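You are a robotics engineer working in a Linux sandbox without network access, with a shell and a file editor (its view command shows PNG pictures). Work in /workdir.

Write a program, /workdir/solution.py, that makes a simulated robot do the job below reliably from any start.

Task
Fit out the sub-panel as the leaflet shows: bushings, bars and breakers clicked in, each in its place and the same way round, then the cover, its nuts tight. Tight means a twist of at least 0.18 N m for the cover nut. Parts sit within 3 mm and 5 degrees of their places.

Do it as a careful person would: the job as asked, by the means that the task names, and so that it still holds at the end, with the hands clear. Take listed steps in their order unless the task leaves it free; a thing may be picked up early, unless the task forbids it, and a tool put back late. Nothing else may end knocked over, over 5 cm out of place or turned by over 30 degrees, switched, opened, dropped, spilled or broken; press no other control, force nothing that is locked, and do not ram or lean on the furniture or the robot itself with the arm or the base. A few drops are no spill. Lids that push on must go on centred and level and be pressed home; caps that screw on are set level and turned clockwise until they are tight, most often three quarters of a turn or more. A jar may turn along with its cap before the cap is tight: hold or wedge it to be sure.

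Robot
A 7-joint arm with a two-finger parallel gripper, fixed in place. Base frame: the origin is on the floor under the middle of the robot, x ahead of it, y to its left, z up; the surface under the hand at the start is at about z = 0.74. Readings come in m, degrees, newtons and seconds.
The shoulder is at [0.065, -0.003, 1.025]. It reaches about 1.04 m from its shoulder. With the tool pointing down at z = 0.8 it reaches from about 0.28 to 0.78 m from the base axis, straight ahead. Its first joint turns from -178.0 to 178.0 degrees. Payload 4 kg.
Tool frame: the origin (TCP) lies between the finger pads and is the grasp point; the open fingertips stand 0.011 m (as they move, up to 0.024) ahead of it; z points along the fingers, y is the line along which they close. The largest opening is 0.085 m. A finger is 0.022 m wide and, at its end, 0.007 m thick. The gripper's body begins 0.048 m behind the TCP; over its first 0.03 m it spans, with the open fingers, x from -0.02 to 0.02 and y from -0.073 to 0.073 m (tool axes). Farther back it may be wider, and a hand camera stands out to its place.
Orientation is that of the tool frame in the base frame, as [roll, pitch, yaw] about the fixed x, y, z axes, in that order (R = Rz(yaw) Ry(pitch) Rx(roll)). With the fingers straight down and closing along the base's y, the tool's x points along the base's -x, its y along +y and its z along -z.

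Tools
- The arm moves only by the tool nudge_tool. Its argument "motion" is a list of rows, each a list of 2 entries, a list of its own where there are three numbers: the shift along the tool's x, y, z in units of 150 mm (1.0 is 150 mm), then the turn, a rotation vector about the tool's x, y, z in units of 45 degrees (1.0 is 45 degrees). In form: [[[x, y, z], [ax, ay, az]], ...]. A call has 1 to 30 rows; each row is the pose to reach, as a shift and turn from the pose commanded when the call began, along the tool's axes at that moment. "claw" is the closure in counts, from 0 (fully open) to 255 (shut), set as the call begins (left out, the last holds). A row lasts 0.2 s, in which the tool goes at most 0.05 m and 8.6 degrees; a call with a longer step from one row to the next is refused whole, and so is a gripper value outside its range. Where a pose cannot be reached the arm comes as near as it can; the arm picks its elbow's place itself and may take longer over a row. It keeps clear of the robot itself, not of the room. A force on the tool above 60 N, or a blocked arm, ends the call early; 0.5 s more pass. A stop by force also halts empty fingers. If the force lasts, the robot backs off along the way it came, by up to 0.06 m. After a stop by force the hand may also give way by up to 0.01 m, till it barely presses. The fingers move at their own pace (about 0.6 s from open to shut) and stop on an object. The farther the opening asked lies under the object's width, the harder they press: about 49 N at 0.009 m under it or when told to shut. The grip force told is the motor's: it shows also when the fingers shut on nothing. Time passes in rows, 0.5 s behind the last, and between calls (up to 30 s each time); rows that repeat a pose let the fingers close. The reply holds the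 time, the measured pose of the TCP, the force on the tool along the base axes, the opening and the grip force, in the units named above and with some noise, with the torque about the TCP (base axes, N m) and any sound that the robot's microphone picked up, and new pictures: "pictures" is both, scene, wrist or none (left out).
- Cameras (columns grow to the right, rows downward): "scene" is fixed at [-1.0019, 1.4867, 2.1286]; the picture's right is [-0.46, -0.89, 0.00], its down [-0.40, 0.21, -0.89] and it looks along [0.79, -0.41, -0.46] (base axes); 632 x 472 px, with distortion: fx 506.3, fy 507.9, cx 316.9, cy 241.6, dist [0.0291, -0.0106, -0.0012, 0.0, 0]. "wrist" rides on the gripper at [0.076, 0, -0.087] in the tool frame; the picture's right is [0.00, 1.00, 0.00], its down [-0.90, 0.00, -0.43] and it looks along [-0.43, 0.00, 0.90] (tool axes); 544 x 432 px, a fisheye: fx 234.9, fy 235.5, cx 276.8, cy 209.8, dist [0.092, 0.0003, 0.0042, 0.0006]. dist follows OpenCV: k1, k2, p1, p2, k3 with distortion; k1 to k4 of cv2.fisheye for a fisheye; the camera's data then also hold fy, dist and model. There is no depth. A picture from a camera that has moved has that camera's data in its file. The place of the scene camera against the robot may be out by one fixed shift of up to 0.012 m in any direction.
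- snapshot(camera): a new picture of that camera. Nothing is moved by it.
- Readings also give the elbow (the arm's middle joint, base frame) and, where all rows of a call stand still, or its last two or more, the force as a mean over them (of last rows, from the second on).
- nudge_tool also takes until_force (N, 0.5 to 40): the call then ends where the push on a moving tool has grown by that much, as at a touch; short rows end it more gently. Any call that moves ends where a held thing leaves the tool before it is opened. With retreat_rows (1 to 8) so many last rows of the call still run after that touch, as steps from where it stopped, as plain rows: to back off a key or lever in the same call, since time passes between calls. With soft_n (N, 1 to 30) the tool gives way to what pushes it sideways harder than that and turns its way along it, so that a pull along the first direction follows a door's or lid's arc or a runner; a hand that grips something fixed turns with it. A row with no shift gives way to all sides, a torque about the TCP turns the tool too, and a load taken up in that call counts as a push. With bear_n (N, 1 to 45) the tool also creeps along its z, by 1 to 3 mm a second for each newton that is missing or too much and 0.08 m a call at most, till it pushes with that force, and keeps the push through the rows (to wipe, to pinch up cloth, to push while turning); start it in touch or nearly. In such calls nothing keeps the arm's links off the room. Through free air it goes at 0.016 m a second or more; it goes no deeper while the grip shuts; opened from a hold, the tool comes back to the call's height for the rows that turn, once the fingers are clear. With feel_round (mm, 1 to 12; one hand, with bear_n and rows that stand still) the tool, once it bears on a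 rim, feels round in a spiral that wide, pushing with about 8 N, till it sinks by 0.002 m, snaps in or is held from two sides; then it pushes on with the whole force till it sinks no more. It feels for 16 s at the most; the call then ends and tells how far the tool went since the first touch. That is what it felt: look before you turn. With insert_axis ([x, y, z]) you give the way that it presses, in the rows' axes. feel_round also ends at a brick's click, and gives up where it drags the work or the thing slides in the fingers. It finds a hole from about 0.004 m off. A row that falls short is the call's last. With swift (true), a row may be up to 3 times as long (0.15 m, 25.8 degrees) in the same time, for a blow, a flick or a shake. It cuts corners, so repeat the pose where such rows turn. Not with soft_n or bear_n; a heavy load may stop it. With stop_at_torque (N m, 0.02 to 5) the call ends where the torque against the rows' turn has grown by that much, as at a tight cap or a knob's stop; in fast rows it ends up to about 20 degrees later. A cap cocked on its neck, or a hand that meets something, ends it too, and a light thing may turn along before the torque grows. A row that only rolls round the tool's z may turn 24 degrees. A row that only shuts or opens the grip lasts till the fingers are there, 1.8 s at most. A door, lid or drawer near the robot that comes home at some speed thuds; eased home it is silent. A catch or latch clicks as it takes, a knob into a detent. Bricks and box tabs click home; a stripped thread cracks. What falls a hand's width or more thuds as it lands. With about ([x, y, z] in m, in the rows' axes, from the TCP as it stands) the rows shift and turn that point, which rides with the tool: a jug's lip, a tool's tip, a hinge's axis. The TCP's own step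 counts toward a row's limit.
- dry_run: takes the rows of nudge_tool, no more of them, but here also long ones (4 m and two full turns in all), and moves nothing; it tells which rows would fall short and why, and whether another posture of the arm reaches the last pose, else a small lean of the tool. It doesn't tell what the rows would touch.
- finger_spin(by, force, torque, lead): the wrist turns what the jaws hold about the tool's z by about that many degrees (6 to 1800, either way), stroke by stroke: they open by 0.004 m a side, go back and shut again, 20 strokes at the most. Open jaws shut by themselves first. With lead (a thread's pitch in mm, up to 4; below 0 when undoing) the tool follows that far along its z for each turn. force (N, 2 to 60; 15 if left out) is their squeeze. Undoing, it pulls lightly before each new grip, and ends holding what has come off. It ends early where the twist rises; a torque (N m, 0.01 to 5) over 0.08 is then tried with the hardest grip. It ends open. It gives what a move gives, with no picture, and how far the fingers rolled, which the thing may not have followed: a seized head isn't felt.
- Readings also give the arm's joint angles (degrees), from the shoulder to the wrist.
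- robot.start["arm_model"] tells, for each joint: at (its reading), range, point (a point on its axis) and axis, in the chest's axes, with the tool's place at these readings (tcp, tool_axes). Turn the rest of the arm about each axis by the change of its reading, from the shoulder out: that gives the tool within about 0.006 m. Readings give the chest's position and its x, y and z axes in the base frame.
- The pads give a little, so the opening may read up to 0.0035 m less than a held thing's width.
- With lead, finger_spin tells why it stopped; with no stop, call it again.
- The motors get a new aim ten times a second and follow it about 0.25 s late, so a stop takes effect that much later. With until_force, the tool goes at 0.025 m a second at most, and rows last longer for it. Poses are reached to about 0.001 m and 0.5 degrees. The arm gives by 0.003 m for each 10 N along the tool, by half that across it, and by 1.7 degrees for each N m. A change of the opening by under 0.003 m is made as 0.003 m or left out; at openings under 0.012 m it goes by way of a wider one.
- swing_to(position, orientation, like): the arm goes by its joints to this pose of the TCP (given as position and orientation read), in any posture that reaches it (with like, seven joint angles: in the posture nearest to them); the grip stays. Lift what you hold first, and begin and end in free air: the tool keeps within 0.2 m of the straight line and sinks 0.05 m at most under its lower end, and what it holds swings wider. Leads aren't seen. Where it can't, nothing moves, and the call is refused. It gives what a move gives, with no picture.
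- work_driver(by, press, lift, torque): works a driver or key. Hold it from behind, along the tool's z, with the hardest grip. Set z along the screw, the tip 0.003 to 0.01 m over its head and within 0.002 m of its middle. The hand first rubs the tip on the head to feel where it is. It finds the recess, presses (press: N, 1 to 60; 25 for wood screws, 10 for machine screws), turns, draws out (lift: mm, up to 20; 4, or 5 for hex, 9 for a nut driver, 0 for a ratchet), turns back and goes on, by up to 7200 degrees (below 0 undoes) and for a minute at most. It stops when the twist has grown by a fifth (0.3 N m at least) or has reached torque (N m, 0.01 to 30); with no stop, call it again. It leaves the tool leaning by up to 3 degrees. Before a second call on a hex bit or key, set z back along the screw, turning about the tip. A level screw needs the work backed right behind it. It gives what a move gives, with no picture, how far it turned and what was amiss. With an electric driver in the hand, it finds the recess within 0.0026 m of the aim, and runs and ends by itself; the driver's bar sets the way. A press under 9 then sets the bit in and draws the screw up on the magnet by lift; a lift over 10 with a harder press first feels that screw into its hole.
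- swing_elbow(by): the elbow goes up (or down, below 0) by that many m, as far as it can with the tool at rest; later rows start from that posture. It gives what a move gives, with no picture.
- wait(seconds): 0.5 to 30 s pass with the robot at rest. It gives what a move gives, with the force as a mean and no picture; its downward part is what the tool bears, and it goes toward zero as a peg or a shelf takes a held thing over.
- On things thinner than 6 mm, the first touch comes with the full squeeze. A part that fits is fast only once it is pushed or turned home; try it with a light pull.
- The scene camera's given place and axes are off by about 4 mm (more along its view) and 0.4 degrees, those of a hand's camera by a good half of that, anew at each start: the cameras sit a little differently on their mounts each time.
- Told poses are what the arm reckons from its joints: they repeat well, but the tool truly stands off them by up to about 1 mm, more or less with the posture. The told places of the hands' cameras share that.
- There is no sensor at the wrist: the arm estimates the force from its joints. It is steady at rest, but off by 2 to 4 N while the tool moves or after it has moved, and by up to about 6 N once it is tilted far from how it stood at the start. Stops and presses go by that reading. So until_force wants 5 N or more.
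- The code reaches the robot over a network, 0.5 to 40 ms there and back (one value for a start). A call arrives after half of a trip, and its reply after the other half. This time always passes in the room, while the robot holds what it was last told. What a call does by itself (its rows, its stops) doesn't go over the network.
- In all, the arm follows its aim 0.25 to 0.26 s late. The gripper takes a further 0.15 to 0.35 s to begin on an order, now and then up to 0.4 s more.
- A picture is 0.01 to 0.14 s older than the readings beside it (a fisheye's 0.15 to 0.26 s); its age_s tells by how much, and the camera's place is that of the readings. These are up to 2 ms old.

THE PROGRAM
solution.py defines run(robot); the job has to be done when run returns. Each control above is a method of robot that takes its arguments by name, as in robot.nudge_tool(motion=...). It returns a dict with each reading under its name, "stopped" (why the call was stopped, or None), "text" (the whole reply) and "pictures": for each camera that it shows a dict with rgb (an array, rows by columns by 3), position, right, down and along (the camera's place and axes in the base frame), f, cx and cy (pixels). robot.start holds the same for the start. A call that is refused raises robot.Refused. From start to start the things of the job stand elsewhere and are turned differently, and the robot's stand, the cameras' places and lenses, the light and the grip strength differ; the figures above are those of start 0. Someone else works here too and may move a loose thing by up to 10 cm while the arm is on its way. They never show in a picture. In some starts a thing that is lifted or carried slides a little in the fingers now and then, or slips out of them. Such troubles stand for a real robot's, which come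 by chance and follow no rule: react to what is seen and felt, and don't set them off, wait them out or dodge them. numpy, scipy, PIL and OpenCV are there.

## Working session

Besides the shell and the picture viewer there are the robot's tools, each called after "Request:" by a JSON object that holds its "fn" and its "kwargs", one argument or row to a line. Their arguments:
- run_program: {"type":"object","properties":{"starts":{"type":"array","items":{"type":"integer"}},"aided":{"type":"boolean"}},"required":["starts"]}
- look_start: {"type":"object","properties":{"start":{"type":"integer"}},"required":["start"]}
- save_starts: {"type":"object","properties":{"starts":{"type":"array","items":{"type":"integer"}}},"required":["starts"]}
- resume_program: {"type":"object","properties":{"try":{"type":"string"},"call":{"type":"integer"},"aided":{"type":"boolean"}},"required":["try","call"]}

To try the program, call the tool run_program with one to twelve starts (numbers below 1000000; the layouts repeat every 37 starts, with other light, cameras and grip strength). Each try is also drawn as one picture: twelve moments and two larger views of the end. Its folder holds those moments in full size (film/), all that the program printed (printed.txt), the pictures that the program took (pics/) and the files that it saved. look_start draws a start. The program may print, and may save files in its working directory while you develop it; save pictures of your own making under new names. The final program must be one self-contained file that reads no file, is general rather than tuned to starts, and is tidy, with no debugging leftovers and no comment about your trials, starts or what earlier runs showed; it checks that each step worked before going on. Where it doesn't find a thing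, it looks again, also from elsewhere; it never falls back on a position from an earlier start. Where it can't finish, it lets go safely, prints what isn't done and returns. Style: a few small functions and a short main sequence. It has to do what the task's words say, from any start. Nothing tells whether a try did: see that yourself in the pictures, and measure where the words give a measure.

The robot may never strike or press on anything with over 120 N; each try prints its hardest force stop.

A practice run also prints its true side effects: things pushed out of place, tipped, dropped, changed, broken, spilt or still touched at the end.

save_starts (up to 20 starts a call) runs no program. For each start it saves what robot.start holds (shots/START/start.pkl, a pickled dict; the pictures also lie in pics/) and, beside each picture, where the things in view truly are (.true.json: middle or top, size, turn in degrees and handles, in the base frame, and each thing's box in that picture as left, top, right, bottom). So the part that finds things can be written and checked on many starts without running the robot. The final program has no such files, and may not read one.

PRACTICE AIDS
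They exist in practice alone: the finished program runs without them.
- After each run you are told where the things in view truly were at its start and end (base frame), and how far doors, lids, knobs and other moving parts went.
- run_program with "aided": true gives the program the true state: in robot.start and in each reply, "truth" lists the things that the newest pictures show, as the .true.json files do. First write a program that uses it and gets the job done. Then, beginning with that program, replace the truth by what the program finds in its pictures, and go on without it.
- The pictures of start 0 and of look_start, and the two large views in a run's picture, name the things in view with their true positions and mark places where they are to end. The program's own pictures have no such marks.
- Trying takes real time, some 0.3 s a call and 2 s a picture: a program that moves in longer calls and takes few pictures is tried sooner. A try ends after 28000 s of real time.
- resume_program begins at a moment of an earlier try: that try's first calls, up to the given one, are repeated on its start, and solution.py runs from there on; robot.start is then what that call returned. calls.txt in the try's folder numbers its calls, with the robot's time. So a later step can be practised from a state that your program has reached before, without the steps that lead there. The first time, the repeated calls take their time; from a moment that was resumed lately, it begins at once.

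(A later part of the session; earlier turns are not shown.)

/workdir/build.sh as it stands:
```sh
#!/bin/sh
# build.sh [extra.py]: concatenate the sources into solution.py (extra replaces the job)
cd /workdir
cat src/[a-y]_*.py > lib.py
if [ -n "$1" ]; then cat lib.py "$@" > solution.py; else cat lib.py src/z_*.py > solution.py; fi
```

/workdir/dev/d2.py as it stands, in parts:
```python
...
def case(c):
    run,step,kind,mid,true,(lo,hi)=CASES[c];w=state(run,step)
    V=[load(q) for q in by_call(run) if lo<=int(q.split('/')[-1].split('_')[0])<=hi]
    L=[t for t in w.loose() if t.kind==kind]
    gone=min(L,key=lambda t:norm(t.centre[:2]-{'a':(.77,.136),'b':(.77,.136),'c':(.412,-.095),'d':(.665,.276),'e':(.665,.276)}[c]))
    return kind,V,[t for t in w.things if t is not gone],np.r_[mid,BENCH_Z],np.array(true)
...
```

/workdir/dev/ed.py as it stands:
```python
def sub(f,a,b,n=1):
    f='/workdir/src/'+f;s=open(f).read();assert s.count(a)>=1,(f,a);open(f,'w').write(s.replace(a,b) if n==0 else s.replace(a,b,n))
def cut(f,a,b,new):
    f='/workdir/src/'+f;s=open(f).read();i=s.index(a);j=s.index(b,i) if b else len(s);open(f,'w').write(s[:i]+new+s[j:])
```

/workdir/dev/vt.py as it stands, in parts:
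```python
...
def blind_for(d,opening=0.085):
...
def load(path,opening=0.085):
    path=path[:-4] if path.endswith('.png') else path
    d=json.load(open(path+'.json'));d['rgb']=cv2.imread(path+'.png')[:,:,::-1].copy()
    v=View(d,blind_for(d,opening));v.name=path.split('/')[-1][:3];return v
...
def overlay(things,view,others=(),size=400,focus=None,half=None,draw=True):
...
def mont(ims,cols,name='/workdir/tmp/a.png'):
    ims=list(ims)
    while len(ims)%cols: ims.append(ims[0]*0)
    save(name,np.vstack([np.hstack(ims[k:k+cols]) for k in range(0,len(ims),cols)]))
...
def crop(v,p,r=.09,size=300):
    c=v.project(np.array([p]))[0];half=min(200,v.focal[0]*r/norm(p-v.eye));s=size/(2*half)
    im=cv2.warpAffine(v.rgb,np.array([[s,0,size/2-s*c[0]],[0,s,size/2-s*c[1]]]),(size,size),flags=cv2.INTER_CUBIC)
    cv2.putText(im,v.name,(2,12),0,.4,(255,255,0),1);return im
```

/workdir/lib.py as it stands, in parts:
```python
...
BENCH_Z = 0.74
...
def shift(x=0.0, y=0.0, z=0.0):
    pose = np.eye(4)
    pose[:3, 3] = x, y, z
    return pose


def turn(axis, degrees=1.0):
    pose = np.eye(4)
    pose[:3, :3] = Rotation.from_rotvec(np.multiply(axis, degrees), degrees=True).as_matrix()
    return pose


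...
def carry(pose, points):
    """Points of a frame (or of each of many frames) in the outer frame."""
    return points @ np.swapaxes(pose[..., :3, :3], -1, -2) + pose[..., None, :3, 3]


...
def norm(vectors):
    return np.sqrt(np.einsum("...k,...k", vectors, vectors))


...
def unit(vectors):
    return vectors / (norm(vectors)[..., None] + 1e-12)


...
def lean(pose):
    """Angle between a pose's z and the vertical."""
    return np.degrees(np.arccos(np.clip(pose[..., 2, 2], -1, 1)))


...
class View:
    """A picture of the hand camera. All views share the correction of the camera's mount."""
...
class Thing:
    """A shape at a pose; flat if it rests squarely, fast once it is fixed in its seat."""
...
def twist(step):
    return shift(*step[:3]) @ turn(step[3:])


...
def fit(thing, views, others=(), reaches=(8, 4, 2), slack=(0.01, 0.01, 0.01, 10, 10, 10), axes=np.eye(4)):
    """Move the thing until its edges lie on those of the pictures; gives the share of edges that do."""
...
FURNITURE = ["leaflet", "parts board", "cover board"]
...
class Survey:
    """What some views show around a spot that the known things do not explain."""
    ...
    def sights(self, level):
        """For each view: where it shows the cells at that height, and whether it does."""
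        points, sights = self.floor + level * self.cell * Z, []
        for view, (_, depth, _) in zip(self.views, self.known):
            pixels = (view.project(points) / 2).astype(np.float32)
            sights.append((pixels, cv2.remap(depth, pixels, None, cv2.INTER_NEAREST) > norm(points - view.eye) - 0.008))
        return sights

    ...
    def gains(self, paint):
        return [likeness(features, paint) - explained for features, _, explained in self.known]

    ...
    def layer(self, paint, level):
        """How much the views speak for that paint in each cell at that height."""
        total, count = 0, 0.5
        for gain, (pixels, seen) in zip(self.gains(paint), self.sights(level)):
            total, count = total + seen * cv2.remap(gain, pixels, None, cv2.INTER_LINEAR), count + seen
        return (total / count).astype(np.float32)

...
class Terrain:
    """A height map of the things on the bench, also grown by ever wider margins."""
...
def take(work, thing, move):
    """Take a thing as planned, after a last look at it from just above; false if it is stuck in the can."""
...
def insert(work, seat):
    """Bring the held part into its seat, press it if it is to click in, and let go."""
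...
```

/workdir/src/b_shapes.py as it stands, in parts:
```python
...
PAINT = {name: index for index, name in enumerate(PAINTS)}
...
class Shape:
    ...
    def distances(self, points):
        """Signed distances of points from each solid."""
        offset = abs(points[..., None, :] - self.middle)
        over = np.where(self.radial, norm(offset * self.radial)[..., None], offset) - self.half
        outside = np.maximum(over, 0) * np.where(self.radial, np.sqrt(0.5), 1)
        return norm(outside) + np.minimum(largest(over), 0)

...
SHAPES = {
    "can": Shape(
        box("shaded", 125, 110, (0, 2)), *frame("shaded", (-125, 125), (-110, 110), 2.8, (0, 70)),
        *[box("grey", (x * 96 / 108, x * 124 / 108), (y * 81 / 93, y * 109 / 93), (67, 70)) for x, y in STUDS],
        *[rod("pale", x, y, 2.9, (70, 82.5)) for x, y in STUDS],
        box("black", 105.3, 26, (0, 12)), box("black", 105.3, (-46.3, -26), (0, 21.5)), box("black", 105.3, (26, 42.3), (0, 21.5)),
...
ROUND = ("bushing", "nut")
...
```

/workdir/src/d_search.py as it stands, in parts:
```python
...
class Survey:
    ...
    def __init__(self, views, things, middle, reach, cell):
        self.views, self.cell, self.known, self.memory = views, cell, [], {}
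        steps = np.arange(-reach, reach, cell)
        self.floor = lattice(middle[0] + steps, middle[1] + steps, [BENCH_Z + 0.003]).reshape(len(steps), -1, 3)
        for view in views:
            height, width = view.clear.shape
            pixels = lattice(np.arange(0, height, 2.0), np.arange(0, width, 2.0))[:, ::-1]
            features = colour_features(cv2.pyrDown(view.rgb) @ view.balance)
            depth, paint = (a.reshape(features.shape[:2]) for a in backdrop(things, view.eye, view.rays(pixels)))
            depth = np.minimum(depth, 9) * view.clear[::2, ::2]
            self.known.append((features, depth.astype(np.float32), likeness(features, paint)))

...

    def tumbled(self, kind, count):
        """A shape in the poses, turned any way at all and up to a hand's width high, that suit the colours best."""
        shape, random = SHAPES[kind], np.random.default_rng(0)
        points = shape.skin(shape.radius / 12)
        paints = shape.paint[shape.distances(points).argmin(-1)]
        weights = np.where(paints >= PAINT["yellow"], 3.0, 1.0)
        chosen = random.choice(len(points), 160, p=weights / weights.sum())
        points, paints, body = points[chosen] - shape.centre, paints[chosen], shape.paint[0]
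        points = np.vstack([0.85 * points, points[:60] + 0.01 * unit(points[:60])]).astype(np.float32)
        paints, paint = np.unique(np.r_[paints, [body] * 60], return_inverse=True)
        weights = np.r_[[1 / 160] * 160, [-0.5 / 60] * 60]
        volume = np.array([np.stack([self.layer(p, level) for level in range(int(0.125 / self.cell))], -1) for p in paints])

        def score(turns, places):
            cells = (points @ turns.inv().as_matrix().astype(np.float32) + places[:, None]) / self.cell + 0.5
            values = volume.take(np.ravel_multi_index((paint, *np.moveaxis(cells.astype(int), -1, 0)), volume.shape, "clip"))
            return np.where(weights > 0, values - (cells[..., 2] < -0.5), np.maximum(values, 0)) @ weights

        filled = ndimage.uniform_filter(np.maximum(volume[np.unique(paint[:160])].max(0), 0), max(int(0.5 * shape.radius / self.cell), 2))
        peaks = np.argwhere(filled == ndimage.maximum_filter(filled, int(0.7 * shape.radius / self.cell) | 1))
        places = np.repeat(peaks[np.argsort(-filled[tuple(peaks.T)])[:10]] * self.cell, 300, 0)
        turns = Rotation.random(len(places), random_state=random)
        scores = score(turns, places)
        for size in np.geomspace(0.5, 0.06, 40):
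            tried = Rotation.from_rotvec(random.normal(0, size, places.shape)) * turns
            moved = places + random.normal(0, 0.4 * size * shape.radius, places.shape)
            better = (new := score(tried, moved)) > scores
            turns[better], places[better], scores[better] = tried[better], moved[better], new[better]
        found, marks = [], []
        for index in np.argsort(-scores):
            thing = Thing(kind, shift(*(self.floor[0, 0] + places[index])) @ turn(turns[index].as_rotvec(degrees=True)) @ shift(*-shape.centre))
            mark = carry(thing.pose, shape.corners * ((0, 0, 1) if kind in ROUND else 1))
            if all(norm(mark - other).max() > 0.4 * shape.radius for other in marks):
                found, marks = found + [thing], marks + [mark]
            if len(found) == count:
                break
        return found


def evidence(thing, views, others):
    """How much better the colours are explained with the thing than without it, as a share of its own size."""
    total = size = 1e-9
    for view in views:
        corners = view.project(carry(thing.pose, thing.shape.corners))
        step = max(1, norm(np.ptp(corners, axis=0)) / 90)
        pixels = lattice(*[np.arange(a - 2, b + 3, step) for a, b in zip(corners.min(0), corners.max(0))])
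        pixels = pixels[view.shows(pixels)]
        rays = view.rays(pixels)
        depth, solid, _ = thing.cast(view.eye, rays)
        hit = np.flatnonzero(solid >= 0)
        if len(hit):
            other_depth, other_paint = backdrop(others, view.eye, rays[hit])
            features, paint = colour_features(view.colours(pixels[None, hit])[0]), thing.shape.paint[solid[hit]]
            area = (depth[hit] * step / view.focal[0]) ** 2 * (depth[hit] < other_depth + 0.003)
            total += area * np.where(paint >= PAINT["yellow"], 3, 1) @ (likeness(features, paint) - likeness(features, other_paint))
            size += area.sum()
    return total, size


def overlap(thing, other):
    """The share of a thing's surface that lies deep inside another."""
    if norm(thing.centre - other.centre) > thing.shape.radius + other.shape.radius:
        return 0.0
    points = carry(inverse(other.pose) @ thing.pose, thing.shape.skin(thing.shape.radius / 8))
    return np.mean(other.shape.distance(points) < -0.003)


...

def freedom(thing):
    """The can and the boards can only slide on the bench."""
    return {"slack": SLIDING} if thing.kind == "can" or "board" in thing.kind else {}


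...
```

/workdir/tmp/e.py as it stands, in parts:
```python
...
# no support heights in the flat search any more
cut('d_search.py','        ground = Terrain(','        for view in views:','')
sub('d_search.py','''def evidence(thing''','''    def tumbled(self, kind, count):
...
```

```bash
cd /workdir && cat dev/vt.py dev/d2.py dev/quick.py dev/resume.sh dev/ed.py; ls dev
```

```text
import sys,json,glob,time,pickle
sys.path.insert(0,'/workdir');sys.path.insert(0,'/workdir/dev')
from lib import *
import lib
def blind_for(d,opening=0.085):
    T=shift(*d['position']);T[:3,:3]=np.transpose([d['right'],d['down'],d['along']])
    C=shift(0.076,0,-0.087);C[:3,:3]=np.transpose([[0,1,0],unit(np.array([-0.903,0,-0.4295])),unit(np.array([-0.4295,0,0.903]))])
    tool=T@inverse(C)
    if hasattr(lib,'hand_blocks'): return [carry(tool,b) for b in hand_blocks(opening)[:-2]]
    B=[]
    for s in (-1,1):
        B+=[lattice((-.012,.012),(s*.041,s*.052),(-.03,.013)),lattice((-.018,.018),(s*.04,s*.076),(-.07,-.024)),lattice((-.02,.02),(s*.01,s*.05),(-.08,-.035))]
    B+=[lattice((-.038,.038),(-.04,.04),(-.09,-.063))]
    return [carry(tool,b) for b in B]
def load(path,opening=0.085):
    path=path[:-4] if path.endswith('.png') else path
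    d=json.load(open(path+'.json'));d['rgb']=cv2.imread(path+'.png')[:,:,::-1].copy()
    v=View(d,blind_for(d,opening));v.name=path.split('/')[-1][:3];return v
def views_of(folder): return [load(f) for f in sorted(glob.glob(folder+'/pics/*wrist.png'))]
def save(n,rgb): cv2.imwrite(n,np.ascontiguousarray(rgb[:,:,::-1]))
def overlay(things,view,others=(),size=400,focus=None,half=None,draw=True):
    focus=things[0] if focus is None else focus
    c=view.project(focus.centre[None])[0];half=half or min(280,1.15*view.focal[0]*focus.shape.radius/norm(focus.centre-view.eye)+4)
    s=size/(2*half);M=np.array([[s,0,size/2-s*c[0]],[0,s,size/2-s*c[1]]])
    im=cv2.warpAffine(view.rgb,M,(size,size),flags=cv2.INTER_CUBIC)
    for t in things if draw else []:
        p,uv,n,pa=visible_edges(t,view,[o for o in list(things)+list(others) if o is not t])
        for q in uv*s+M[:,2]: cv2.circle(im,(int(q[0]*16),int(q[1]*16)),12,(255,0,255),-1,cv2.LINE_AA,4)
    cv2.putText(im,getattr(view,'name',''),(2,12),0,.4,(255,255,0),1)
    return im
def mont(ims,cols,name='/workdir/tmp/a.png'):
    ims=list(ims)
    while len(ims)%cols: ims.append(ims[0]*0)
    save(name,np.vstack([np.hstack(ims[k:k+cols]) for k in range(0,len(ims),cols)]))
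def near(V,t,k):
    L=[v for v in V if v.shows(v.project(carry(t.pose,t.shape.corners))).mean()>(.9 if t.shape.radius<.1 else .45)]
    return sorted(L,key=lambda v:norm(v.eye-t.centre))[:k]
def show(p): 
    return '%s yaw %.2f lean %.2f'%((p[:3,3]*1000).round(2),np.degrees(np.arctan2(p[1,0],p[0,0])),lean(p))
KIND={'sub-panel can':'can','panel cover':'cover','cable bushing':'bushing','cover nut':'nut'}
def guesses(t):
    k=KIND.get(t['name'],t['name'])
    if k not in SHAPES: return []
    c=np.array([0,0,t['size'][2]/2]);out=[]
    if t['tilt']<3: R=[turn(Z,t['yaw'])]
    elif k in('bushing','nut'): R=[turn(Z,a)@turn(Y,t['tilt']) for a in range(0,360,15)]
    elif k=='cover': R=[turn(Z,t['yaw'])]
    elif 'bar' in k: R=[turn(Z,t['yaw'])@turn(X,s*t['tilt']) for s in(-1,1)]
    else: R=[turn(Z,t['yaw']+a)@turn(Y,s*t['tilt']) for s in(-1,1) for a in (0,90,180,270)]
    return [Thing(k,shift(*t['centre'])@r@shift(*-c)) for r in R]
def from_truth(L,V,n=6):
    T=[]
    for t in sorted(L,key=lambda t:t['tilt']):
        G=guesses(t)
        if not G: continue
        W=near(V,G[0],n)
        sc=[fit(g,W[:3],T,reaches=(3,),slack=(.001,)*3+(3,)*3) for g in G] if len(G)>1 else [0]
        g=G[int(np.argmax(sc))];g.truth=t;T.append(g)
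    for g in T:
        g.share=fit(g,near(V,g,n),[o for o in T if o is not g],reaches=(3,2),slack=(.002,)*3+(3,)*3)
    return T
def ortho(v,pose,c,half,n=300):
    g=np.mgrid[:n,:n];s=2*half/n
    P=np.stack([c[0]-half+g[1]*s,c[1]+half-g[0]*s,np.full((n,n),c[2])],-1)/1000
    uv=v.project(carry(pose,P.reshape(-1,3))).reshape(n,n,2)
    im=cv2.remap(v.rgb,uv.astype(np.float32),None,cv2.INTER_CUBIC);return im,v.shows(uv).mean()
def ring(im,c,half,x,y,r):
    s=len(im)/(2*half);cv2.circle(im,(int((x-c[0]+half)*s*16),int((c[1]+half-y)*s*16)),int(r*s*16),(255,0,255),1,cv2.LINE_AA,4)
def ref(s):
    View.mount,L=pickle.load(open(f'/workdir/tmp/ref{s}.pkl','rb'))
    return views_of(f'/workdir/data/{s}'),[Thing(k,p) for k,p,_ in L]
def det(s):
    View.mount,L=pickle.load(open(f'/workdir/tmp/det{s}.pkl','rb'))
    return [Thing(k,p) for k,p,_ in L]
def drawn(v,K,which=None):
    im=v.rgb.copy()
    for t in K if which is None else which:
        if t.kind not in FURNITURE+['can','cover'] or which is not None:
            for q in visible_edges(t,v,[o for o in K if o is not t])[1]: cv2.circle(im,(int(q[0]*16),int(q[1]*16)),6,(255,0,255),-1,cv2.LINE_AA,4)
            cv2.putText(im,t.kind[:2],v.project(t.centre).astype(int),0,.45,(0,255,255),1)
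    return im
def state(run,step):
    w=Workplace.__new__(Workplace);w.held=None
    View.mount,things,w.bench,_=pickle.load(open(f'/workdir/runs/{run}/state{step}.pkl','rb'))
    w.things=[Thing(k,p) for k,p,_ in things];w.can=w.things[0]
    for t in w.things: t.flat=True
    w.fitted={t:s for t,(_,_,s) in zip(w.things,things) if s is not None}
    return w
def by_call(run):
    """call number -> picture path (picture numbers count calls plus extra pictures)"""
    P=sorted(glob.glob(f'/workdir/runs/{run}/pics/*wrist.png'),key=lambda p:int(p.split('/')[-1].split('_')[0]))
    return P
def crop(v,p,r=.09,size=300):
    c=v.project(np.array([p]))[0];half=min(200,v.focal[0]*r/norm(p-v.eye));s=size/(2*half)
    im=cv2.warpAffine(v.rgb,np.array([[s,0,size/2-s*c[0]],[0,s,size/2-s*c[1]]]),(size,size),flags=cv2.INTER_CUBIC)
    cv2.putText(im,v.name,(2,12),0,.4,(255,255,0),1);return im
from vt import *
CASES={'a':('020_start23',10,'outlet breaker',(.5236,.4404),(.519,.395,.801),(617,628)),
'b':('020_start23',10,'outlet breaker',(.47,.487),(.519,.395,.801),(629,640)),
'c':('020_start22',2,'bushing',(.4895,.066),(.503,.016,.76),(140,152)),
'd':('020_start5',9,'lighting breaker',(.521,.4086),(.516,.328,.789),(535,552)),
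'e':('020_start5',9,'lighting breaker',(.452,.462),(.516,.328,.789),(553,564))}
def case(c):
    run,step,kind,mid,true,(lo,hi)=CASES[c];w=state(run,step)
    V=[load(q) for q in by_call(run) if lo<=int(q.split('/')[-1].split('_')[0])<=hi]
    L=[t for t in w.loose() if t.kind==kind]
    gone=min(L,key=lambda t:norm(t.centre[:2]-{'a':(.77,.136),'b':(.77,.136),'c':(.412,-.095),'d':(.665,.276),'e':(.665,.276)}[c]))
    return kind,V,[t for t in w.things if t is not gone],np.r_[mid,BENCH_Z],np.array(true)
if __name__=='__main__':
  ims=[]
  for c in sys.argv[1:]:
    kind,V,K,mid,true=case(c);t0=time.time()
    G=Survey(V,K,mid,.2,.004 if kind in ROUND else .005).tumbled(kind,30);t1=time.time();R=[]
    for i,g in enumerate(G):
        fit(g,V,K,(8,5));s=fit(g,V,K,(3,2));e,z=evidence(g,V,K);R.append((e*s*s*1e6,i,s,e/z,max(overlap(g,o) for o in K),g))
    R.sort(key=lambda r:-r[0]);print(c,[v.name for v in V],'%.1f %.1f s'%(t1-t0,time.time()-t1))
    for m,i,s,e,o,g in R[:5]: print('   %.0f #%d share %.2f gain %.2f ov %.2f'%(m,i,s,e,o),((g.centre-true)*1000).round(),'lean %.0f'%lean(g.pose))
    ims+=[overlay([R[0][-1]],v,K,size=200) for v in (V*3)[:5]]
  mont(ims,5)
QUICK = True
#!/bin/sh
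# resume.sh runfolder step [extra.py]: build solution.py that resumes there; prints the call number
cd /workdir; ./build.sh
echo "RESUME = ('/workdir/runs/$1/state$2.pkl', $2)" >> solution.py
[ -n "$3" ] && cat "$3" >> solution.py
python3 -c "import pickle;print('call',pickle.load(open('/workdir/runs/$1/state$2.pkl','rb'))[3])"
def sub(f,a,b,n=1):
    f='/workdir/src/'+f;s=open(f).read();assert s.count(a)>=1,(f,a);open(f,'w').write(s.replace(a,b) if n==0 else s.replace(a,b,n))
def cut(f,a,b,new):
    f='/workdir/src/'+f;s=open(f).read();i=s.index(a);j=s.index(b,i) if b else len(s);open(f,'w').write(s[:i]+new+s[j:])
alltruth.py
b1.py
b2.py
b3.py
ba.py
base.py
c1.py
c2.py
c3.py
cam.py
col.py
d1.py
d2.py
dims.py
ed.py
ex1.py
ex2.py
ex3.py
ex4.py
ex5.py
ex6.py
exlib.py
m1.py
map.py
mont.py
mont2.py
p1.py
p2.py
p3.py
p4.py
p5.py
p6.py
p7.py
p8.py
par.sh
q1.py
q2.py
q3.py
q4.py
quick.py
r1.py
r2.py
ref.py
resume.sh
s1.py
s2.py
s3.py
s4.py
sweep.py
t1.py
t2.py
t3.py
t4.py
t5.py
t6.py
t7.py
t8.py
truth.py
u1.py
u2.py
u3.py
u4.py
u5.py
u6.py
u7.py
u8.py
v1.py
v2.py
v3.py
v4.py
v5.py
vt.py
```

```bash
cd /workdir && cat > dev/d3.py <<'E'
from d2 import *
ims=[]
for c in 'abcde':
    kind,V,K,mid,true=case(c)
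    print(c,[v.name for v in V],[(t.kind[:8],(t.centre*1000).round().astype(int).tolist()) for t in K if t.kind not in FURNITURE and t.kind not in('nut','cover')][:30])
    row=[crop(v,true,.08,170) for v in V[:7]]
    ims+=row+[row[0]*0]*(7-len(row))
mont(ims,7)
E
python3 dev/d3.py; tail -40 runs/020_start23/log.txt | cut -c1-200
```

```text
a ['617', '620', '622', '627'] [('can', [471, 487, 782]), ('arc faul', [731, 275, 785]), ('bushing', [375, 471, 770]), ('bushing', [420, 430, 770]), ('bushing', [464, 390, 769]), ('ground b', [553, 505, 781]), ('neutral ', [482, 570, 782]), ('double b', [415, 538, 792]), ('lighting', [443, 513, 792]), ('arc faul', [462, 496, 792]), ('outlet b', [481, 479, 792]), ('lighting', [500, 462, 792])]
b ['629', '631', '634', '636', '639'] [('can', [471, 487, 782]), ('arc faul', [731, 275, 785]), ('bushing', [375, 471, 770]), ('bushing', [420, 430, 770]), ('bushing', [464, 390, 769]), ('ground b', [553, 505, 781]), ('neutral ', [482, 570, 782]), ('double b', [415, 538, 792]), ('lighting', [443, 513, 792]), ('arc faul', [462, 496, 792]), ('outlet b', [481, 479, 792]), ('lighting', [500, 462, 792])]
c ['147', '149', '151'] [('can', [568, 121, 781]), ('arc faul', [627, -343, 755]), ('arc faul', [531, -251, 757]), ('outlet b', [614, -278, 785]), ('double b', [507, -152, 785]), ('outlet b', [614, -122, 785]), ('lighting', [614, -174, 785]), ('lighting', [507, -76, 785]), ('neutral ', [714, -204, 745]), ('ground b', [480, -253, 756]), ('bushing', [494, 184, 769]), ('bushing', [491, 125, 769])]
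d ['536', '538', '540', '543', '546', '548', '550', '552'] [('can', [452, 462, 781]), ('outlet b', [793, 172, 778]), ('arc faul', [777, 325, 751]), ('bushing', [356, 446, 769]), ('bushing', [400, 405, 769]), ('bushing', [444, 365, 769]), ('ground b', [534, 479, 781]), ('neutral ', [463, 544, 781]), ('double b', [396, 514, 791]), ('lighting', [424, 488, 791]), ('arc faul', [443, 470, 791]), ('outlet b', [461, 453, 791])]
e ['554', '557'] [('can', [452, 462, 781]), ('outlet b', [793, 172, 778]), ('arc faul', [777, 325, 751]), ('bushing', [356, 446, 769]), ('bushing', [400, 405, 769]), ('bushing', [444, 365, 769]), ('ground b', [534, 479, 781]), ('neutral ', [463, 544, 781]), ('double b', [396, 514, 791]), ('lighting', [424, 488, 791]), ('arc faul', [443, 470, 791]), ('outlet b', [461, 453, 791])]
  search outlet breaker [272.35, 676.25, 749.0]
TROUBLE call 1177: no outlet breaker was found
  search outlet breaker [910.55, -184.35, 779.5]
    elbow [9.1, 53.7, 42.2, 61.4, -40.3, 45.7, -17.1] [-1.4, 49.9, 16.6, 60.8, -11.3, 40.2, -33.3] [-8.63, 49.55, 0.0, 60.38, 8.63, 39.96, -45.22] [-0.2  0.1  0.9] [-0.  -0.1 -0.1]
    elbow [20.8, 52.7, 29.8, 78.4, 35.1, 22.7, 8.0] [5.8, 50.2, 1.2, 77.5, 69.0, 35.6, -12.5] [5.26, 50.31, 0.0, 77.54, 70.13, 36.38, -13.11] [0.  0.1 0.3] [ 0.  -0.1 -0. ]
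    elbow [-43.6, 75.6, -39.6, 26.6, -10.1, 70.2, -7.4] [-40.5, 73.4, -20.7, 27.0, -29.4, 72.0, -2.6] [-36.42, 72.03, 0.0, 27.59, -49.86, 75.26, 1.58] [ 0.3 -0.2  0.3] [ 0.   0.1 -0.1]
  search outlet breaker [471.26, 487.56, 781.6]
  search outlet breaker [626.71, 245.3, 747.75]
    elbow [12.9, 37.6, 24.8, 100.7, -67.9, 57.2, -88.1] [6.6, 36.5, 15.1, 100.5, -63.4, 52.3, -90.8] [-3.28, 36.21, 0.0, 100.0, -55.35, 45.36, -96.22] [-0.4 -0.4  0.5] [ 0.2 -0.  -0.1]
  search outlet breaker [272.35, 676.25, 749.0]
TROUBLE call 1227: no outlet breaker was found
  search outlet breaker [910.55, -184.35, 779.5]
    elbow [49.1, 59.5, -21.4, 42.7, -5.6, 77.5, 28.6] [52.7, 58.3, -9.6, 43.1, -16.1, 78.3, 33.0] [55.92, 57.8, 0.0, 43.36, -24.35, 79.45, 36.32] [-0.2 -0.4 -0.8] [-0. -0.  0.]
    elbow [3.8, 55.4, 23.9, 48.8, -7.6, 52.5, 12.7] [1.2, 54.8, 16.4, 48.7, 0.4, 52.2, 8.9] [-4.64, 54.57, 0.0, 48.3, 17.53, 53.1, 0.74] [ 0.1  0.3 -0.3] [-0.  0.  0.]
  search outlet breaker [471.26, 487.56, 781.6]
    elbow [-8.0, 49.1, 21.3, 66.2, -45.3, 38.2, -133.1] [-13.1, 48.3, 10.4, 66.0, -33.1, 34.7, -140.0] [-17.94, 48.32, 0.0, 65.67, -20.06, 32.48, -148.21] [-0.2 -0.3 -0.2] [-0.  -0.   0.1]
    elbow [13.5, 66.5, -35.8, 37.8, -6.7, 91.1, -24.4] [17.4, 64.1, -19.7, 38.3, -20.6, 92.5, -18.9] [22.98, 62.67, 0.0, 38.84, -36.82, 95.66, -13.11] [0.3 0.  0. ] [-0.2 -0.2  0. ]
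  search outlet breaker [626.71, 245.3, 747.75]
    elbow [48.3, 31.2, -30.6, 107.8, 74.9, 45.0, 101.2] [56.2, 29.0, -19.1, 108.1, 70.2, 39.3, 103.7] [69.91, 27.42, 0.0, 108.7, 61.01, 31.38, 109.85] [ 0.3  0.  -0.2] [ 0.2  0.1 -0.2]
  search outlet breaker [272.35, 676.25, 749.0]
TROUBLE call 1278: no outlet breaker was found
  search outlet breaker [910.55, -184.35, 779.5]
    elbow [5.1, 51.8, 32.0, 61.0, -29.1, 42.8, -22.9] [3.0, 51.0, 27.0, 60.9, -23.5, 41.8, -26.1] [-8.64, 49.64, 0.0, 60.22, 8.42, 39.95, -44.96] [0.5 0.2 0.7] [ 0.1 -0.2 -0.1]
    elbow [-41.3, 73.5, -23.9, 27.7, -26.7, 71.0, -2.8] [-39.6, 72.6, -15.1, 28.0, -35.5, 72.1, -0.7] [-36.46, 71.84, 0.0, 28.25, -50.27, 74.93, 2.14] [0.3 0.4 0.1] [ 0.1 -0.  -0.1]
  search outlet breaker [471.26, 487.56, 781.6]
    elbow [31.5, 53.0, -20.7, 45.2, 3.0, 83.9, 90.5] [36.9, 51.5, -4.5, 45.8, -9.9, 84.2, 96.5] [38.59, 51.36, 0.0, 45.92, -13.36, 84.52, 98.01] [ 0.2 -0.1 -1.6] [-0.1 -0.   0.1]
  search outlet breaker [626.71, 245.3, 747.75]
    elbow [12.9, 37.7, 24.5, 100.3, -67.3, 57.0, -88.6] [5.8, 36.5, 13.6, 100.0, -62.1, 51.6, -91.6] [-3.06, 36.31, 0.0, 99.65, -54.74, 45.39, -96.63] [0.  0.2 0. ] [-0.1 -0.   0.2]
  search outlet breaker [272.35, 676.25, 749.0]
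    elbow [77.1, 38.7, -21.3, 101.4, 82.0, 40.5, 120.7] [84.6, 37.2, -9.8, 101.7, 77.0, 34.2, 122.5] [91.26, 36.57, 0.0, 102.11, 71.89, 29.13, 124.88] [-0.1 -0.4 -0.3] [ 0.2  0.  -0.1]
TROUBLE call 1329: no outlet breaker was found
  search outlet breaker [910.55, -184.35, 779.5]
    elbow [3.5, 54.8, 22.2, 49.6, -5.3, 51.8, 11.4] [-0.8, 54.2, 10.4, 49.2, 7.2, 51.9, 5.3] [-4.51, 54.21, 0.0, 48.99, 18.09, 52.76, 0.09] [-1.   0.   0.2] [-0.2 -0.  -0.1]
  search outlet breaker [471.26, 487.56, 781.6]
    elbow [-9.3, 48.7, 18.2, 66.4, -41.9, 36.7, -135.1] [-9.3, 48.7, 18.2, 66.4, -41.9, 36.7, -135.1] [-17.83, 48.23, 0.0, 65.94, -19.99, 32.02, -148.4] [ 0.1 -0.   0.3] [-0.1 -0.2 -0. ]
    elbow [67.9, 50.6, -28.2, 80.6, 68.0, 81.8, -32.7] [76.9, 47.7, -11.1, 81.0, 57.9, 73.1, -28.0] [83.19, 46.89, 0.0, 81.39, 51.06, 68.18, -24.4] [-0.2 -0.1  1.1] [ 0.3  0.  -0.1]
    elbow [15.3, 65.5, -28.5, 37.6, -13.2, 92.0, -21.9] [22.9, 62.9, -0.1, 38.5, -36.8, 96.1, -13.2] [23.01, 62.89, 0.0, 38.39, -36.92, 96.09, -13.24] [ 0.1 -0.1  0.3] [-0.1  0.   0.1]
  search outlet breaker [626.71, 245.3, 747.75]
  search outlet breaker [272.35, 676.25, 749.0]
TROUBLE call 1381: no outlet breaker was found
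```

View /workdir/tmp/a.png

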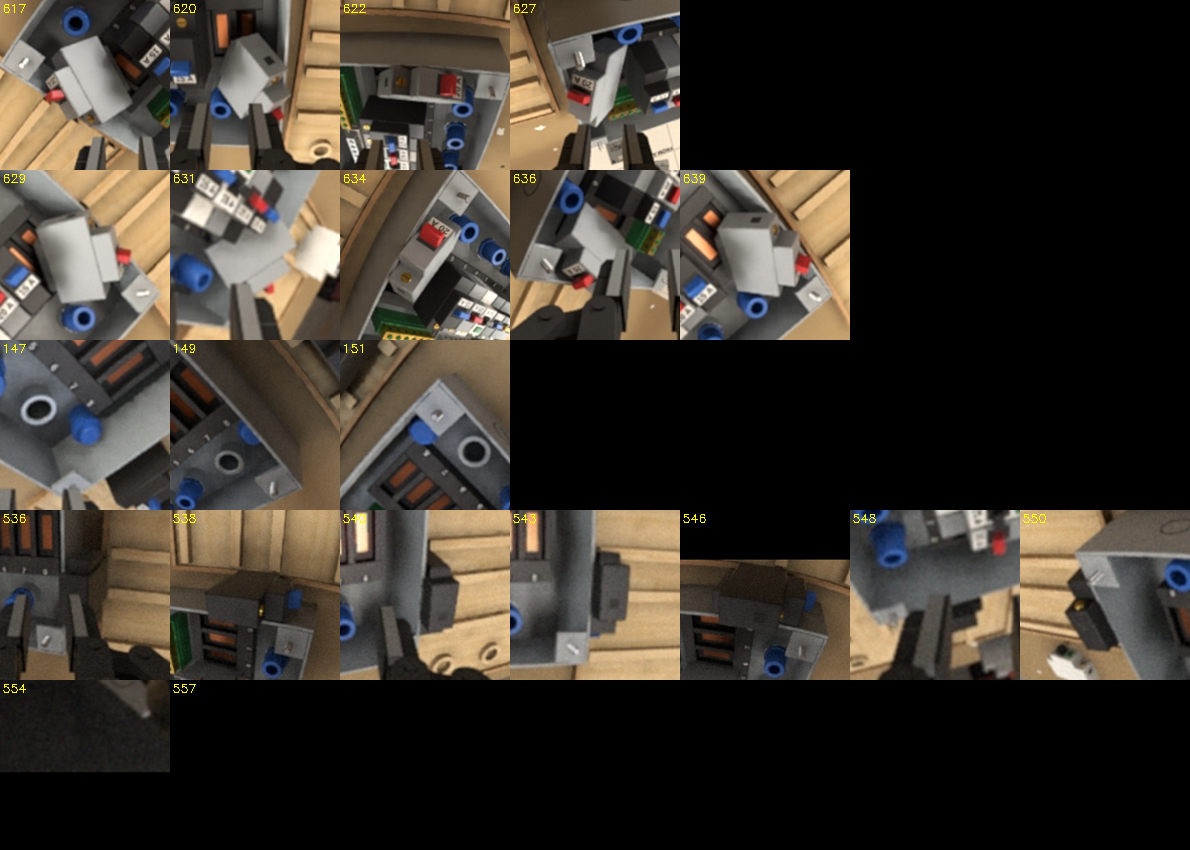

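```bash
cd /workdir && cat > dev/d4.py <<'E'
from d2 import *
ims=[]
for c in 'abcd':
    kind,V,K,mid,true=case(c)
    S=Survey(V,K,mid,.2,.005);shape=SHAPES[kind]
    vol=np.stack([S.layer(shape.paint[0],l) for l in range(25)],-1)
    cnt=np.stack([sum(s for _,s in S.sights(l)) for l in range(25)],-1)
    i,j,k=((true-S.floor[0,0])/.005).round().astype(int)
    print(c,vol[i,j,k],cnt[i,j,k],vol.max())
    for a in (vol.max(-1),vol[:,:,k],vol[:,:,k+4],cnt[:,:,k]/len(V)):
        im=cv2.cvtColor(cv2.resize(np.uint8(np.clip(a*200+50,0,255)),(240,240),interpolation=0),cv2.COLOR_GRAY2RGB);cv2.circle(im,(int(j*3),int(i*3)),4,(255,0,0),1);ims.append(im)
    v=V[0];f,d,e=S.known[0];g=S.gains(shape.paint[0])[0]
    ims.append(cv2.resize(cv2.cvtColor(np.uint8(np.clip(g*127+128,0,255)),cv2.COLOR_GRAY2RGB),(240,240)))
mont(ims,5)
E
python3 dev/d4.py
```

```text
a 0.11299213 4 0.59319514
b 0.279345 5 0.6630011
c 0.48006326 2 0.68337333
d 0.42485633 6 0.58043224
```

View /workdir/tmp/a.png

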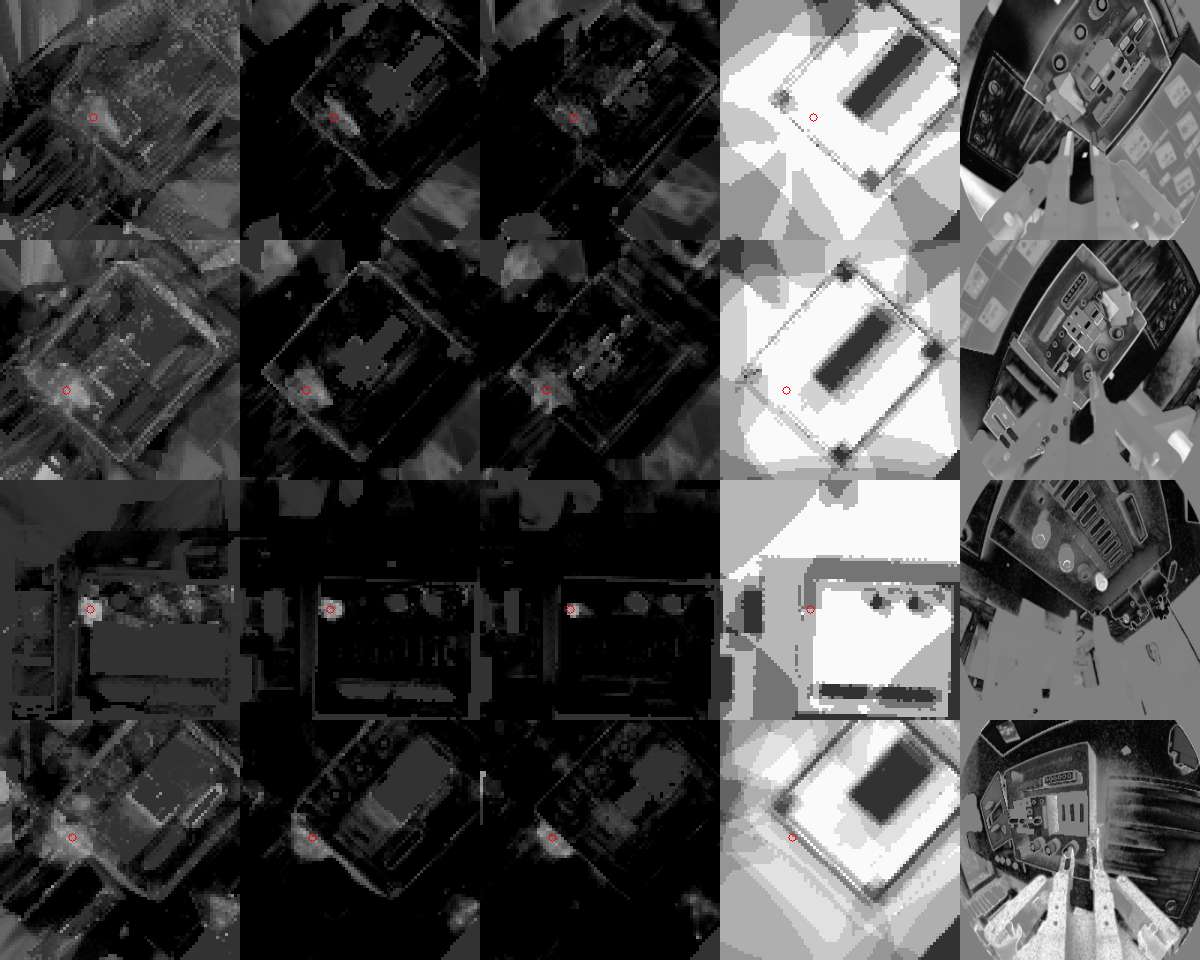

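```bash
cd /workdir && ls runs/020_start23 | head -30 | tr '\n' ' '; sed -n 555,566p runs/020_start23/calls.txt | cut -c1-260; cat runs/020_start23/pics/617_wrist.json; ls runs/020_start23/pics | wc -l; du -sh runs; df -h . | tail -1
```

```text
calls.txt film film.png hold0064.pkl hold0066.pkl hold0094.pkl hold0112.pkl hold0131.pkl hold0133.pkl hold0164.pkl hold0185.pkl hold0187.pkl hold0216.pkl hold0218.pkl hold0241.pkl hold0270.pkl hold0272.pkl hold0294.pkl hold0296.pkl hold0332.pkl hold0334.pkl hold0369.pkl hold0371.pkl hold0387.pkl hold0389.pkl hold0414.pkl hold0416.pkl hold0442.pkl hold0477.pkl hold0496.pkl 555 1164.8 s nudge_tool
556 1165.9 s nudge_tool
557 1166.7 s nudge_tool
558 1168.1 s nudge_tool
559 1171.0 s nudge_tool
560 1171.8 s nudge_tool
561 1173.2 s nudge_tool
562 1174.3 s nudge_tool
563 1175.2 s nudge_tool
564 1177.7 s swing_elbow
565 1179.1 s nudge_tool
566 1179.8 s nudge_tool
{"position": [0.4439, 0.3951, 0.9925], "right": [0.0018, 0.9839, 0.1792], "down": [0.8735, -0.0888, 0.4787], "along": [0.4868, 0.1556, -0.8595], "f": 234.9, "cx": 276.8, "cy": 209.8, "fy": 235.5, "dist": [0.092, 0.0003, 0.0042, 0.0006], "model": "fisheye", "age_s": 0.241}892
1.9G	runs
/dev/vda        252G  3.6G   78G   5% /
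```

```bash
cd /workdir && python3 - <<'E'
import sys;sys.path.insert(0,'dev')
from ed import *
s=open('dev/vt.py').read()
s=s.replace("v=View(d,blind_for(d,opening))","v=View(d,sum([blind_for(d,o) for o in np.atleast_1d(opening)],[]))")
open('dev/vt.py','w').write(s)
s=open('dev/d2.py').read()
s=s.replace("load(q)","load(q,(.085,.06,.04,.02,.005))")
open('dev/d2.py','w').write(s)
sub('d_search.py',"np.maximum(volume[np.unique(paint[:160])].max(0), 0)","np.maximum(volume[paint[-1]], 0)")
E
./build.sh; python3 dev/d2.py a b c d
```

```text
a ['617', '620', '622', '627'] 1.2 1.7 s
   201 #22 share 0.22 gain 0.71 ov 0.00 [-127.  308.   84.] lean 98
   106 #23 share 0.18 gain 0.51 ov 0.00 [-127.  247.   94.] lean 81
   75 #26 share 0.16 gain 0.61 ov 0.00 [-126.  253.   90.] lean 171
   70 #21 share 0.15 gain 0.57 ov 0.00 [-120.  243.   99.] lean 80
   68 #18 share 0.13 gain 0.59 ov 0.00 [-117.  256.   91.] lean 99
b ['629', '631', '634', '636', '639'] 1.2 1.7 s
   117 #28 share 0.20 gain 0.58 ov 0.00 [171. -29.  63.] lean 178
   116 #24 share 0.21 gain 0.56 ov 0.00 [162. -35.  59.] lean 116
   107 #26 share 0.19 gain 0.89 ov 0.00 [180. -52.  75.] lean 61
   94 #8 share 0.18 gain 0.64 ov 0.00 [169. -36.  61.] lean 104
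   86 #27 share 0.17 gain 0.69 ov 0.00 [173. -38.  62.] lean 112
c ['147', '149', '151'] 1.1 2.7 s
   772 #5 share 0.53 gain 1.82 ov 0.00 [ 0.  1. -0.] lean 178
   647 #2 share 0.49 gain 1.80 ov 0.00 [-0.  2. -0.] lean 178
   315 #1 share 0.36 gain 1.71 ov 0.00 [-3. -0.  1.] lean 142
   262 #3 share 0.33 gain 1.65 ov 0.00 [ 3. -0.  1.] lean 144
   226 #4 share 0.31 gain 1.52 ov 0.00 [ 0. -3.  4.] lean 121
d ['536', '538', '540', '543', '546', '548', '550', '552'] 1.4 5.6 s
   335 #0 share 0.33 gain 0.22 ov 0.00 [-0. -1. -0.] lean 88
   108 #1 share 0.22 gain 0.20 ov 0.00 [  2.  -2. -16.] lean 101
   97 #6 share 0.23 gain 0.13 ov 0.00 [ 1. -0.  2.] lean 149
   91 #2 share 0.23 gain 0.12 ov 0.00 [ 4.  4. -1.] lean 151
   82 #7 share 0.21 gain 0.13 ov 0.00 [ 7.  5. -3.] lean 120
```

```bash
cd /workdir && python3 - <<'E'
import sys;sys.path.insert(0,'dev')
from ed import *
cut('d_search.py','    def tumbled(','def evidence','''    def tumbled(self, kind, count):
        """A shape in the poses that suit the colours best, turned any way at all but touching what is under it."""
        shape, random, terrain = SHAPES[kind], np.random.default_rng(0), Terrain(self.things)
        skin = shape.skin(shape.radius / 12)
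        paints = shape.paint[shape.distances(skin).argmin(-1)]
        weights = np.where(paints >= PAINT["yellow"], 3.0, 1.0)
        chosen = random.choice(len(skin), 160, p=weights / weights.sum())
        skin = skin[chosen] - shape.centre
        points = np.vstack([0.85 * skin, skin[:60] + 0.01 * unit(skin[:60])]).astype(np.float32)
        paints, paint = np.unique(np.r_[paints[chosen], [shape.paint[0]] * 60], return_inverse=True)
        levels, origin = range(int(0.125 / self.cell)), self.floor[0, 0]
        seen = np.stack([np.mean([shown for _, shown in self.sights(level)], 0) for level in levels], -1)
        volume = np.array([np.stack([self.layer(p, level) for level in levels], -1) * seen for p in paints])

        def score(turns, places):
            offsets = points @ turns.inv().as_matrix().astype(np.float32)
            cells = np.moveaxis(((offsets + places[:, None]) / self.cell + 0.5).astype(int), -1, 0)
            values = volume.take(np.ravel_multi_index((paint, *cells), volume.shape, "clip"))
            outside = offsets[:, :160] / 0.85 + places[:, None] + origin
            floating = (outside[..., 2] - terrain.heights.take(terrain.cells(outside))).min(1)
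            misplaced = np.maximum(floating - 0.006, 0) + np.maximum(BENCH_Z - outside[..., 2].min(1), 0)
            return values[:, :160].mean(1) - 0.5 * np.maximum(values[:, 160:], 0).mean(1) - 10 * misplaced

        filled = ndimage.uniform_filter(np.maximum(volume[paint[-1]], 0), max(int(0.5 * shape.radius / self.cell), 2))
        peaks = np.argwhere(filled == ndimage.maximum_filter(filled, int(0.7 * shape.radius / self.cell) | 1))
        places = np.repeat(peaks[np.argsort(-filled[tuple(peaks.T)])[:8]] * self.cell, 400, 0)
        turns = Rotation.random(len(places), random_state=random)
        scores = score(turns, places)
        for size in np.geomspace(0.5, 0.06, 40):
            tried = Rotation.from_rotvec(random.normal(0, size, places.shape)) * turns
            moved = places + random.normal(0, 0.4 * size * shape.radius, places.shape)
            better = (new := score(tried, moved)) > scores
            turns[better], places[better], scores[better] = tried[better], moved[better], new[better]
        found, marks = [], []
        for index in np.argsort(-scores):
            thing = Thing(kind, shift(*(origin + places[index])) @ turn(turns[index].as_rotvec(degrees=True)) @ shift(*-shape.centre))
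            mark = carry(thing.pose, shape.corners * ((0, 0, 1) if kind in ROUND else 1))
            if all(norm(mark - other).max() > 0.4 * shape.radius for other in marks):
                found, marks = found + [thing], marks + [mark]
            if len(found) == count:
                break
        return found


''')
sub('d_search.py',"self.views, self.cell, self.known, self.memory = views, cell, [], {}","self.views, self.things, self.cell, self.known, self.memory = views, things, cell, [], {}")
E
./build.sh; python3 dev/d2.py a b c d
```

```text
a ['617', '620', '622', '627'] 2.0 5.7 s
   20 #1 share 0.18 gain 0.06 ov 0.00 [-2. -4.  3.] lean 59
   11 #19 share 0.13 gain 0.08 ov 0.02 [ 3. -0. -3.] lean 38
   9 #15 share 0.13 gain 0.06 ov 0.11 [ -0.  15. -30.] lean 154
   9 #21 share 0.14 gain 0.05 ov 0.03 [ -4.  13. -23.] lean 86
   8 #2 share 0.15 gain 0.04 ov 0.05 [ -4.  11. -21.] lean 86
b ['629', '631', '634', '636', '639'] 2.3 6.9 s
   766 #2 share 0.43 gain 0.24 ov 0.00 [-1.  1. -1.] lean 51
   434 #11 share 0.37 gain 0.19 ov 0.00 [-1.  1. -2.] lean 51
   145 #26 share 0.20 gain 0.21 ov 0.00 [-1. -2. -4.] lean 49
   110 #21 share 0.18 gain 0.25 ov 0.02 [ 2. -1. -4.] lean 47
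   99 #8 share 0.19 gain 0.21 ov 0.03 [ -3.  12. -15.] lean 177
c ['147', '149', '151'] 2.0 2.8 s
   750 #0 share 0.52 gain 1.82 ov 0.00 [0. 1. 0.] lean 177
   323 #12 share 0.36 gain 1.74 ov 0.01 [3. 2. 0.] lean 155
   300 #2 share 0.35 gain 1.60 ov 0.00 [-4.  1.  1.] lean 140
   280 #3 share 0.34 gain 1.59 ov 0.00 [ 3. -1.  1.] lean 140
   264 #1 share 0.34 gain 1.53 ov 0.00 [ 0. -3.  4.] lean 119
d ['536', '538', '540', '543', '546', '548', '550', '552'] 2.4 7.8 s
   247 #23 share 0.31 gain 0.19 ov 0.00 [-0. -0. -1.] lean 89
   222 #3 share 0.29 gain 0.20 ov 0.00 [-0.  1. -0.] lean 90
   184 #15 share 0.26 gain 0.20 ov 0.00 [ 0.  0. -0.] lean 83
   115 #17 share 0.25 gain 0.13 ov 0.00 [ 1. -2.  1.] lean 165
   104 #19 share 0.23 gain 0.15 ov 0.00 [ 3.  1. -4.] lean 161
```

```bash
cd /workdir && python3 - <<'E'
import sys;sys.path.insert(0,'dev')
from ed import *
sub('d_search.py','''def freedom(thing):''','''def polished(guesses, views, others):
    """The best of some rough guesses at one thing, after it is fitted again and again from poses near by."""
    def worth(guess):
        share = fit(guess, views, others, reaches=(8, 5, 3, 2))
        return share ** 2 * evidence(guess, views, others)[0] * all(overlap(guess, other) < 0.1 for other in others)

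    worths, random = {guess: worth(guess) for guess in guesses}, np.random.default_rng(0)
    for size, count in ((10, 5), (8, 2), (4, 1)):
        for best in sorted(worths, key=worths.get)[-count:]:
            flips = [turn(axis, 180) for axis in (X, Y, Z)] * (count < 5)
            for change in flips + [twist(random.normal(0, size, 6) * np.repeat((0.0003, 1), 3)) for _ in range(5)]:
                guess = Thing(best.kind, best.pose @ shift(*best.shape.centre) @ change @ shift(*-best.shape.centre))
                worths[guess] = worth(guess)
    return max(worths, key=worths.get)


def freedom(thing):''')
E
cat > dev/d5.py <<'E'
from d2 import *
ims=[]
for c in sys.argv[1:]:
    kind,V,K,mid,true=case(c[0]);t0=time.time()
    if len(c)>1: kind={'1':'lighting breaker','2':'arc fault breaker','3':'neutral bar','4':'nut','5':'double breaker'}[c[1]]
    G=Survey(V,K,mid,.2,.004 if kind in ROUND else .005).tumbled(kind,20);t1=time.time()
    g=polished(G,V,K);s=fit(g,V,K,(3,2));e,z=evidence(g,V,K)
    print(c,kind,'%.1f %.1f s'%(t1-t0,time.time()-t1),'share %.2f gain %.2f size %.2f'%(s,e/z,z/g.shape.radius**2),((g.centre-true)*1000).round(),'lean %.0f'%lean(g.pose))
    ims+=[overlay([g],v,K,size=200) for v in (V*3)[:5]]
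mont(ims[:20],5)
E
./build.sh; python3 dev/d5.py a b c d a1 a3 a4 c1 c2 c3 c4 c5 d2 d3 d4
```

```text
a outlet breaker 2.2 12.6 s share 0.36 gain 0.10 size 3.77 [-1.  1. -1.] lean 52
b outlet breaker 2.1 14.3 s share 0.43 gain 0.24 size 5.48 [-1.  1. -1.] lean 51
c bushing 1.8 5.5 s share 0.54 gain 1.81 size 2.19 [-0.  1.  0.] lean 177
d lighting breaker 2.1 16.2 s share 0.33 gain 0.22 size 4.34 [-0. -1. -0.] lean 88
a1 lighting breaker 2.0 13.5 s share 0.25 gain 0.15 size 1.50 [ -3. 136. -51.] lean 121
a3 neutral bar 1.8 11.4 s share 0.18 gain 0.18 size 3.05 [ -4.  21. -16.] lean 147
a4 nut 1.9 5.8 s share 0.22 gain 0.12 size 4.92 [ 15.  27. -44.] lean 5
c1 lighting breaker 1.8 2.2 s share 0.36 gain 0.60 size 1.13 [-176.  -41.   31.] lean 42
c2 arc fault breaker 1.7 3.8 s share 0.21 gain 0.64 size 2.10 [ 150. -203.  112.] lean 77
c3 neutral bar 1.8 8.2 s share 0.33 gain 0.11 size 2.73 [ 58. -24.  40.] lean 56
c4 nut 1.8 1.9 s share 0.35 gain 0.73 size 1.70 [-148.  -41.   20.] lean 133
c5 double breaker 1.9 2.5 s share 0.29 gain 0.55 size 1.84 [-220.  -50.    0.] lean 83
d2 arc fault breaker 2.1 13.4 s share 0.30 gain 0.16 size 6.89 [121. 247.   0.] lean 11
d3 neutral bar 2.1 16.8 s share 0.16 gain 0.08 size 4.44 [ 6. -7. 15.] lean 156
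d4 nut 2.1 9.7 s share 0.30 gain 0.24 size 8.56 [18. 21. 24.] lean 154
```

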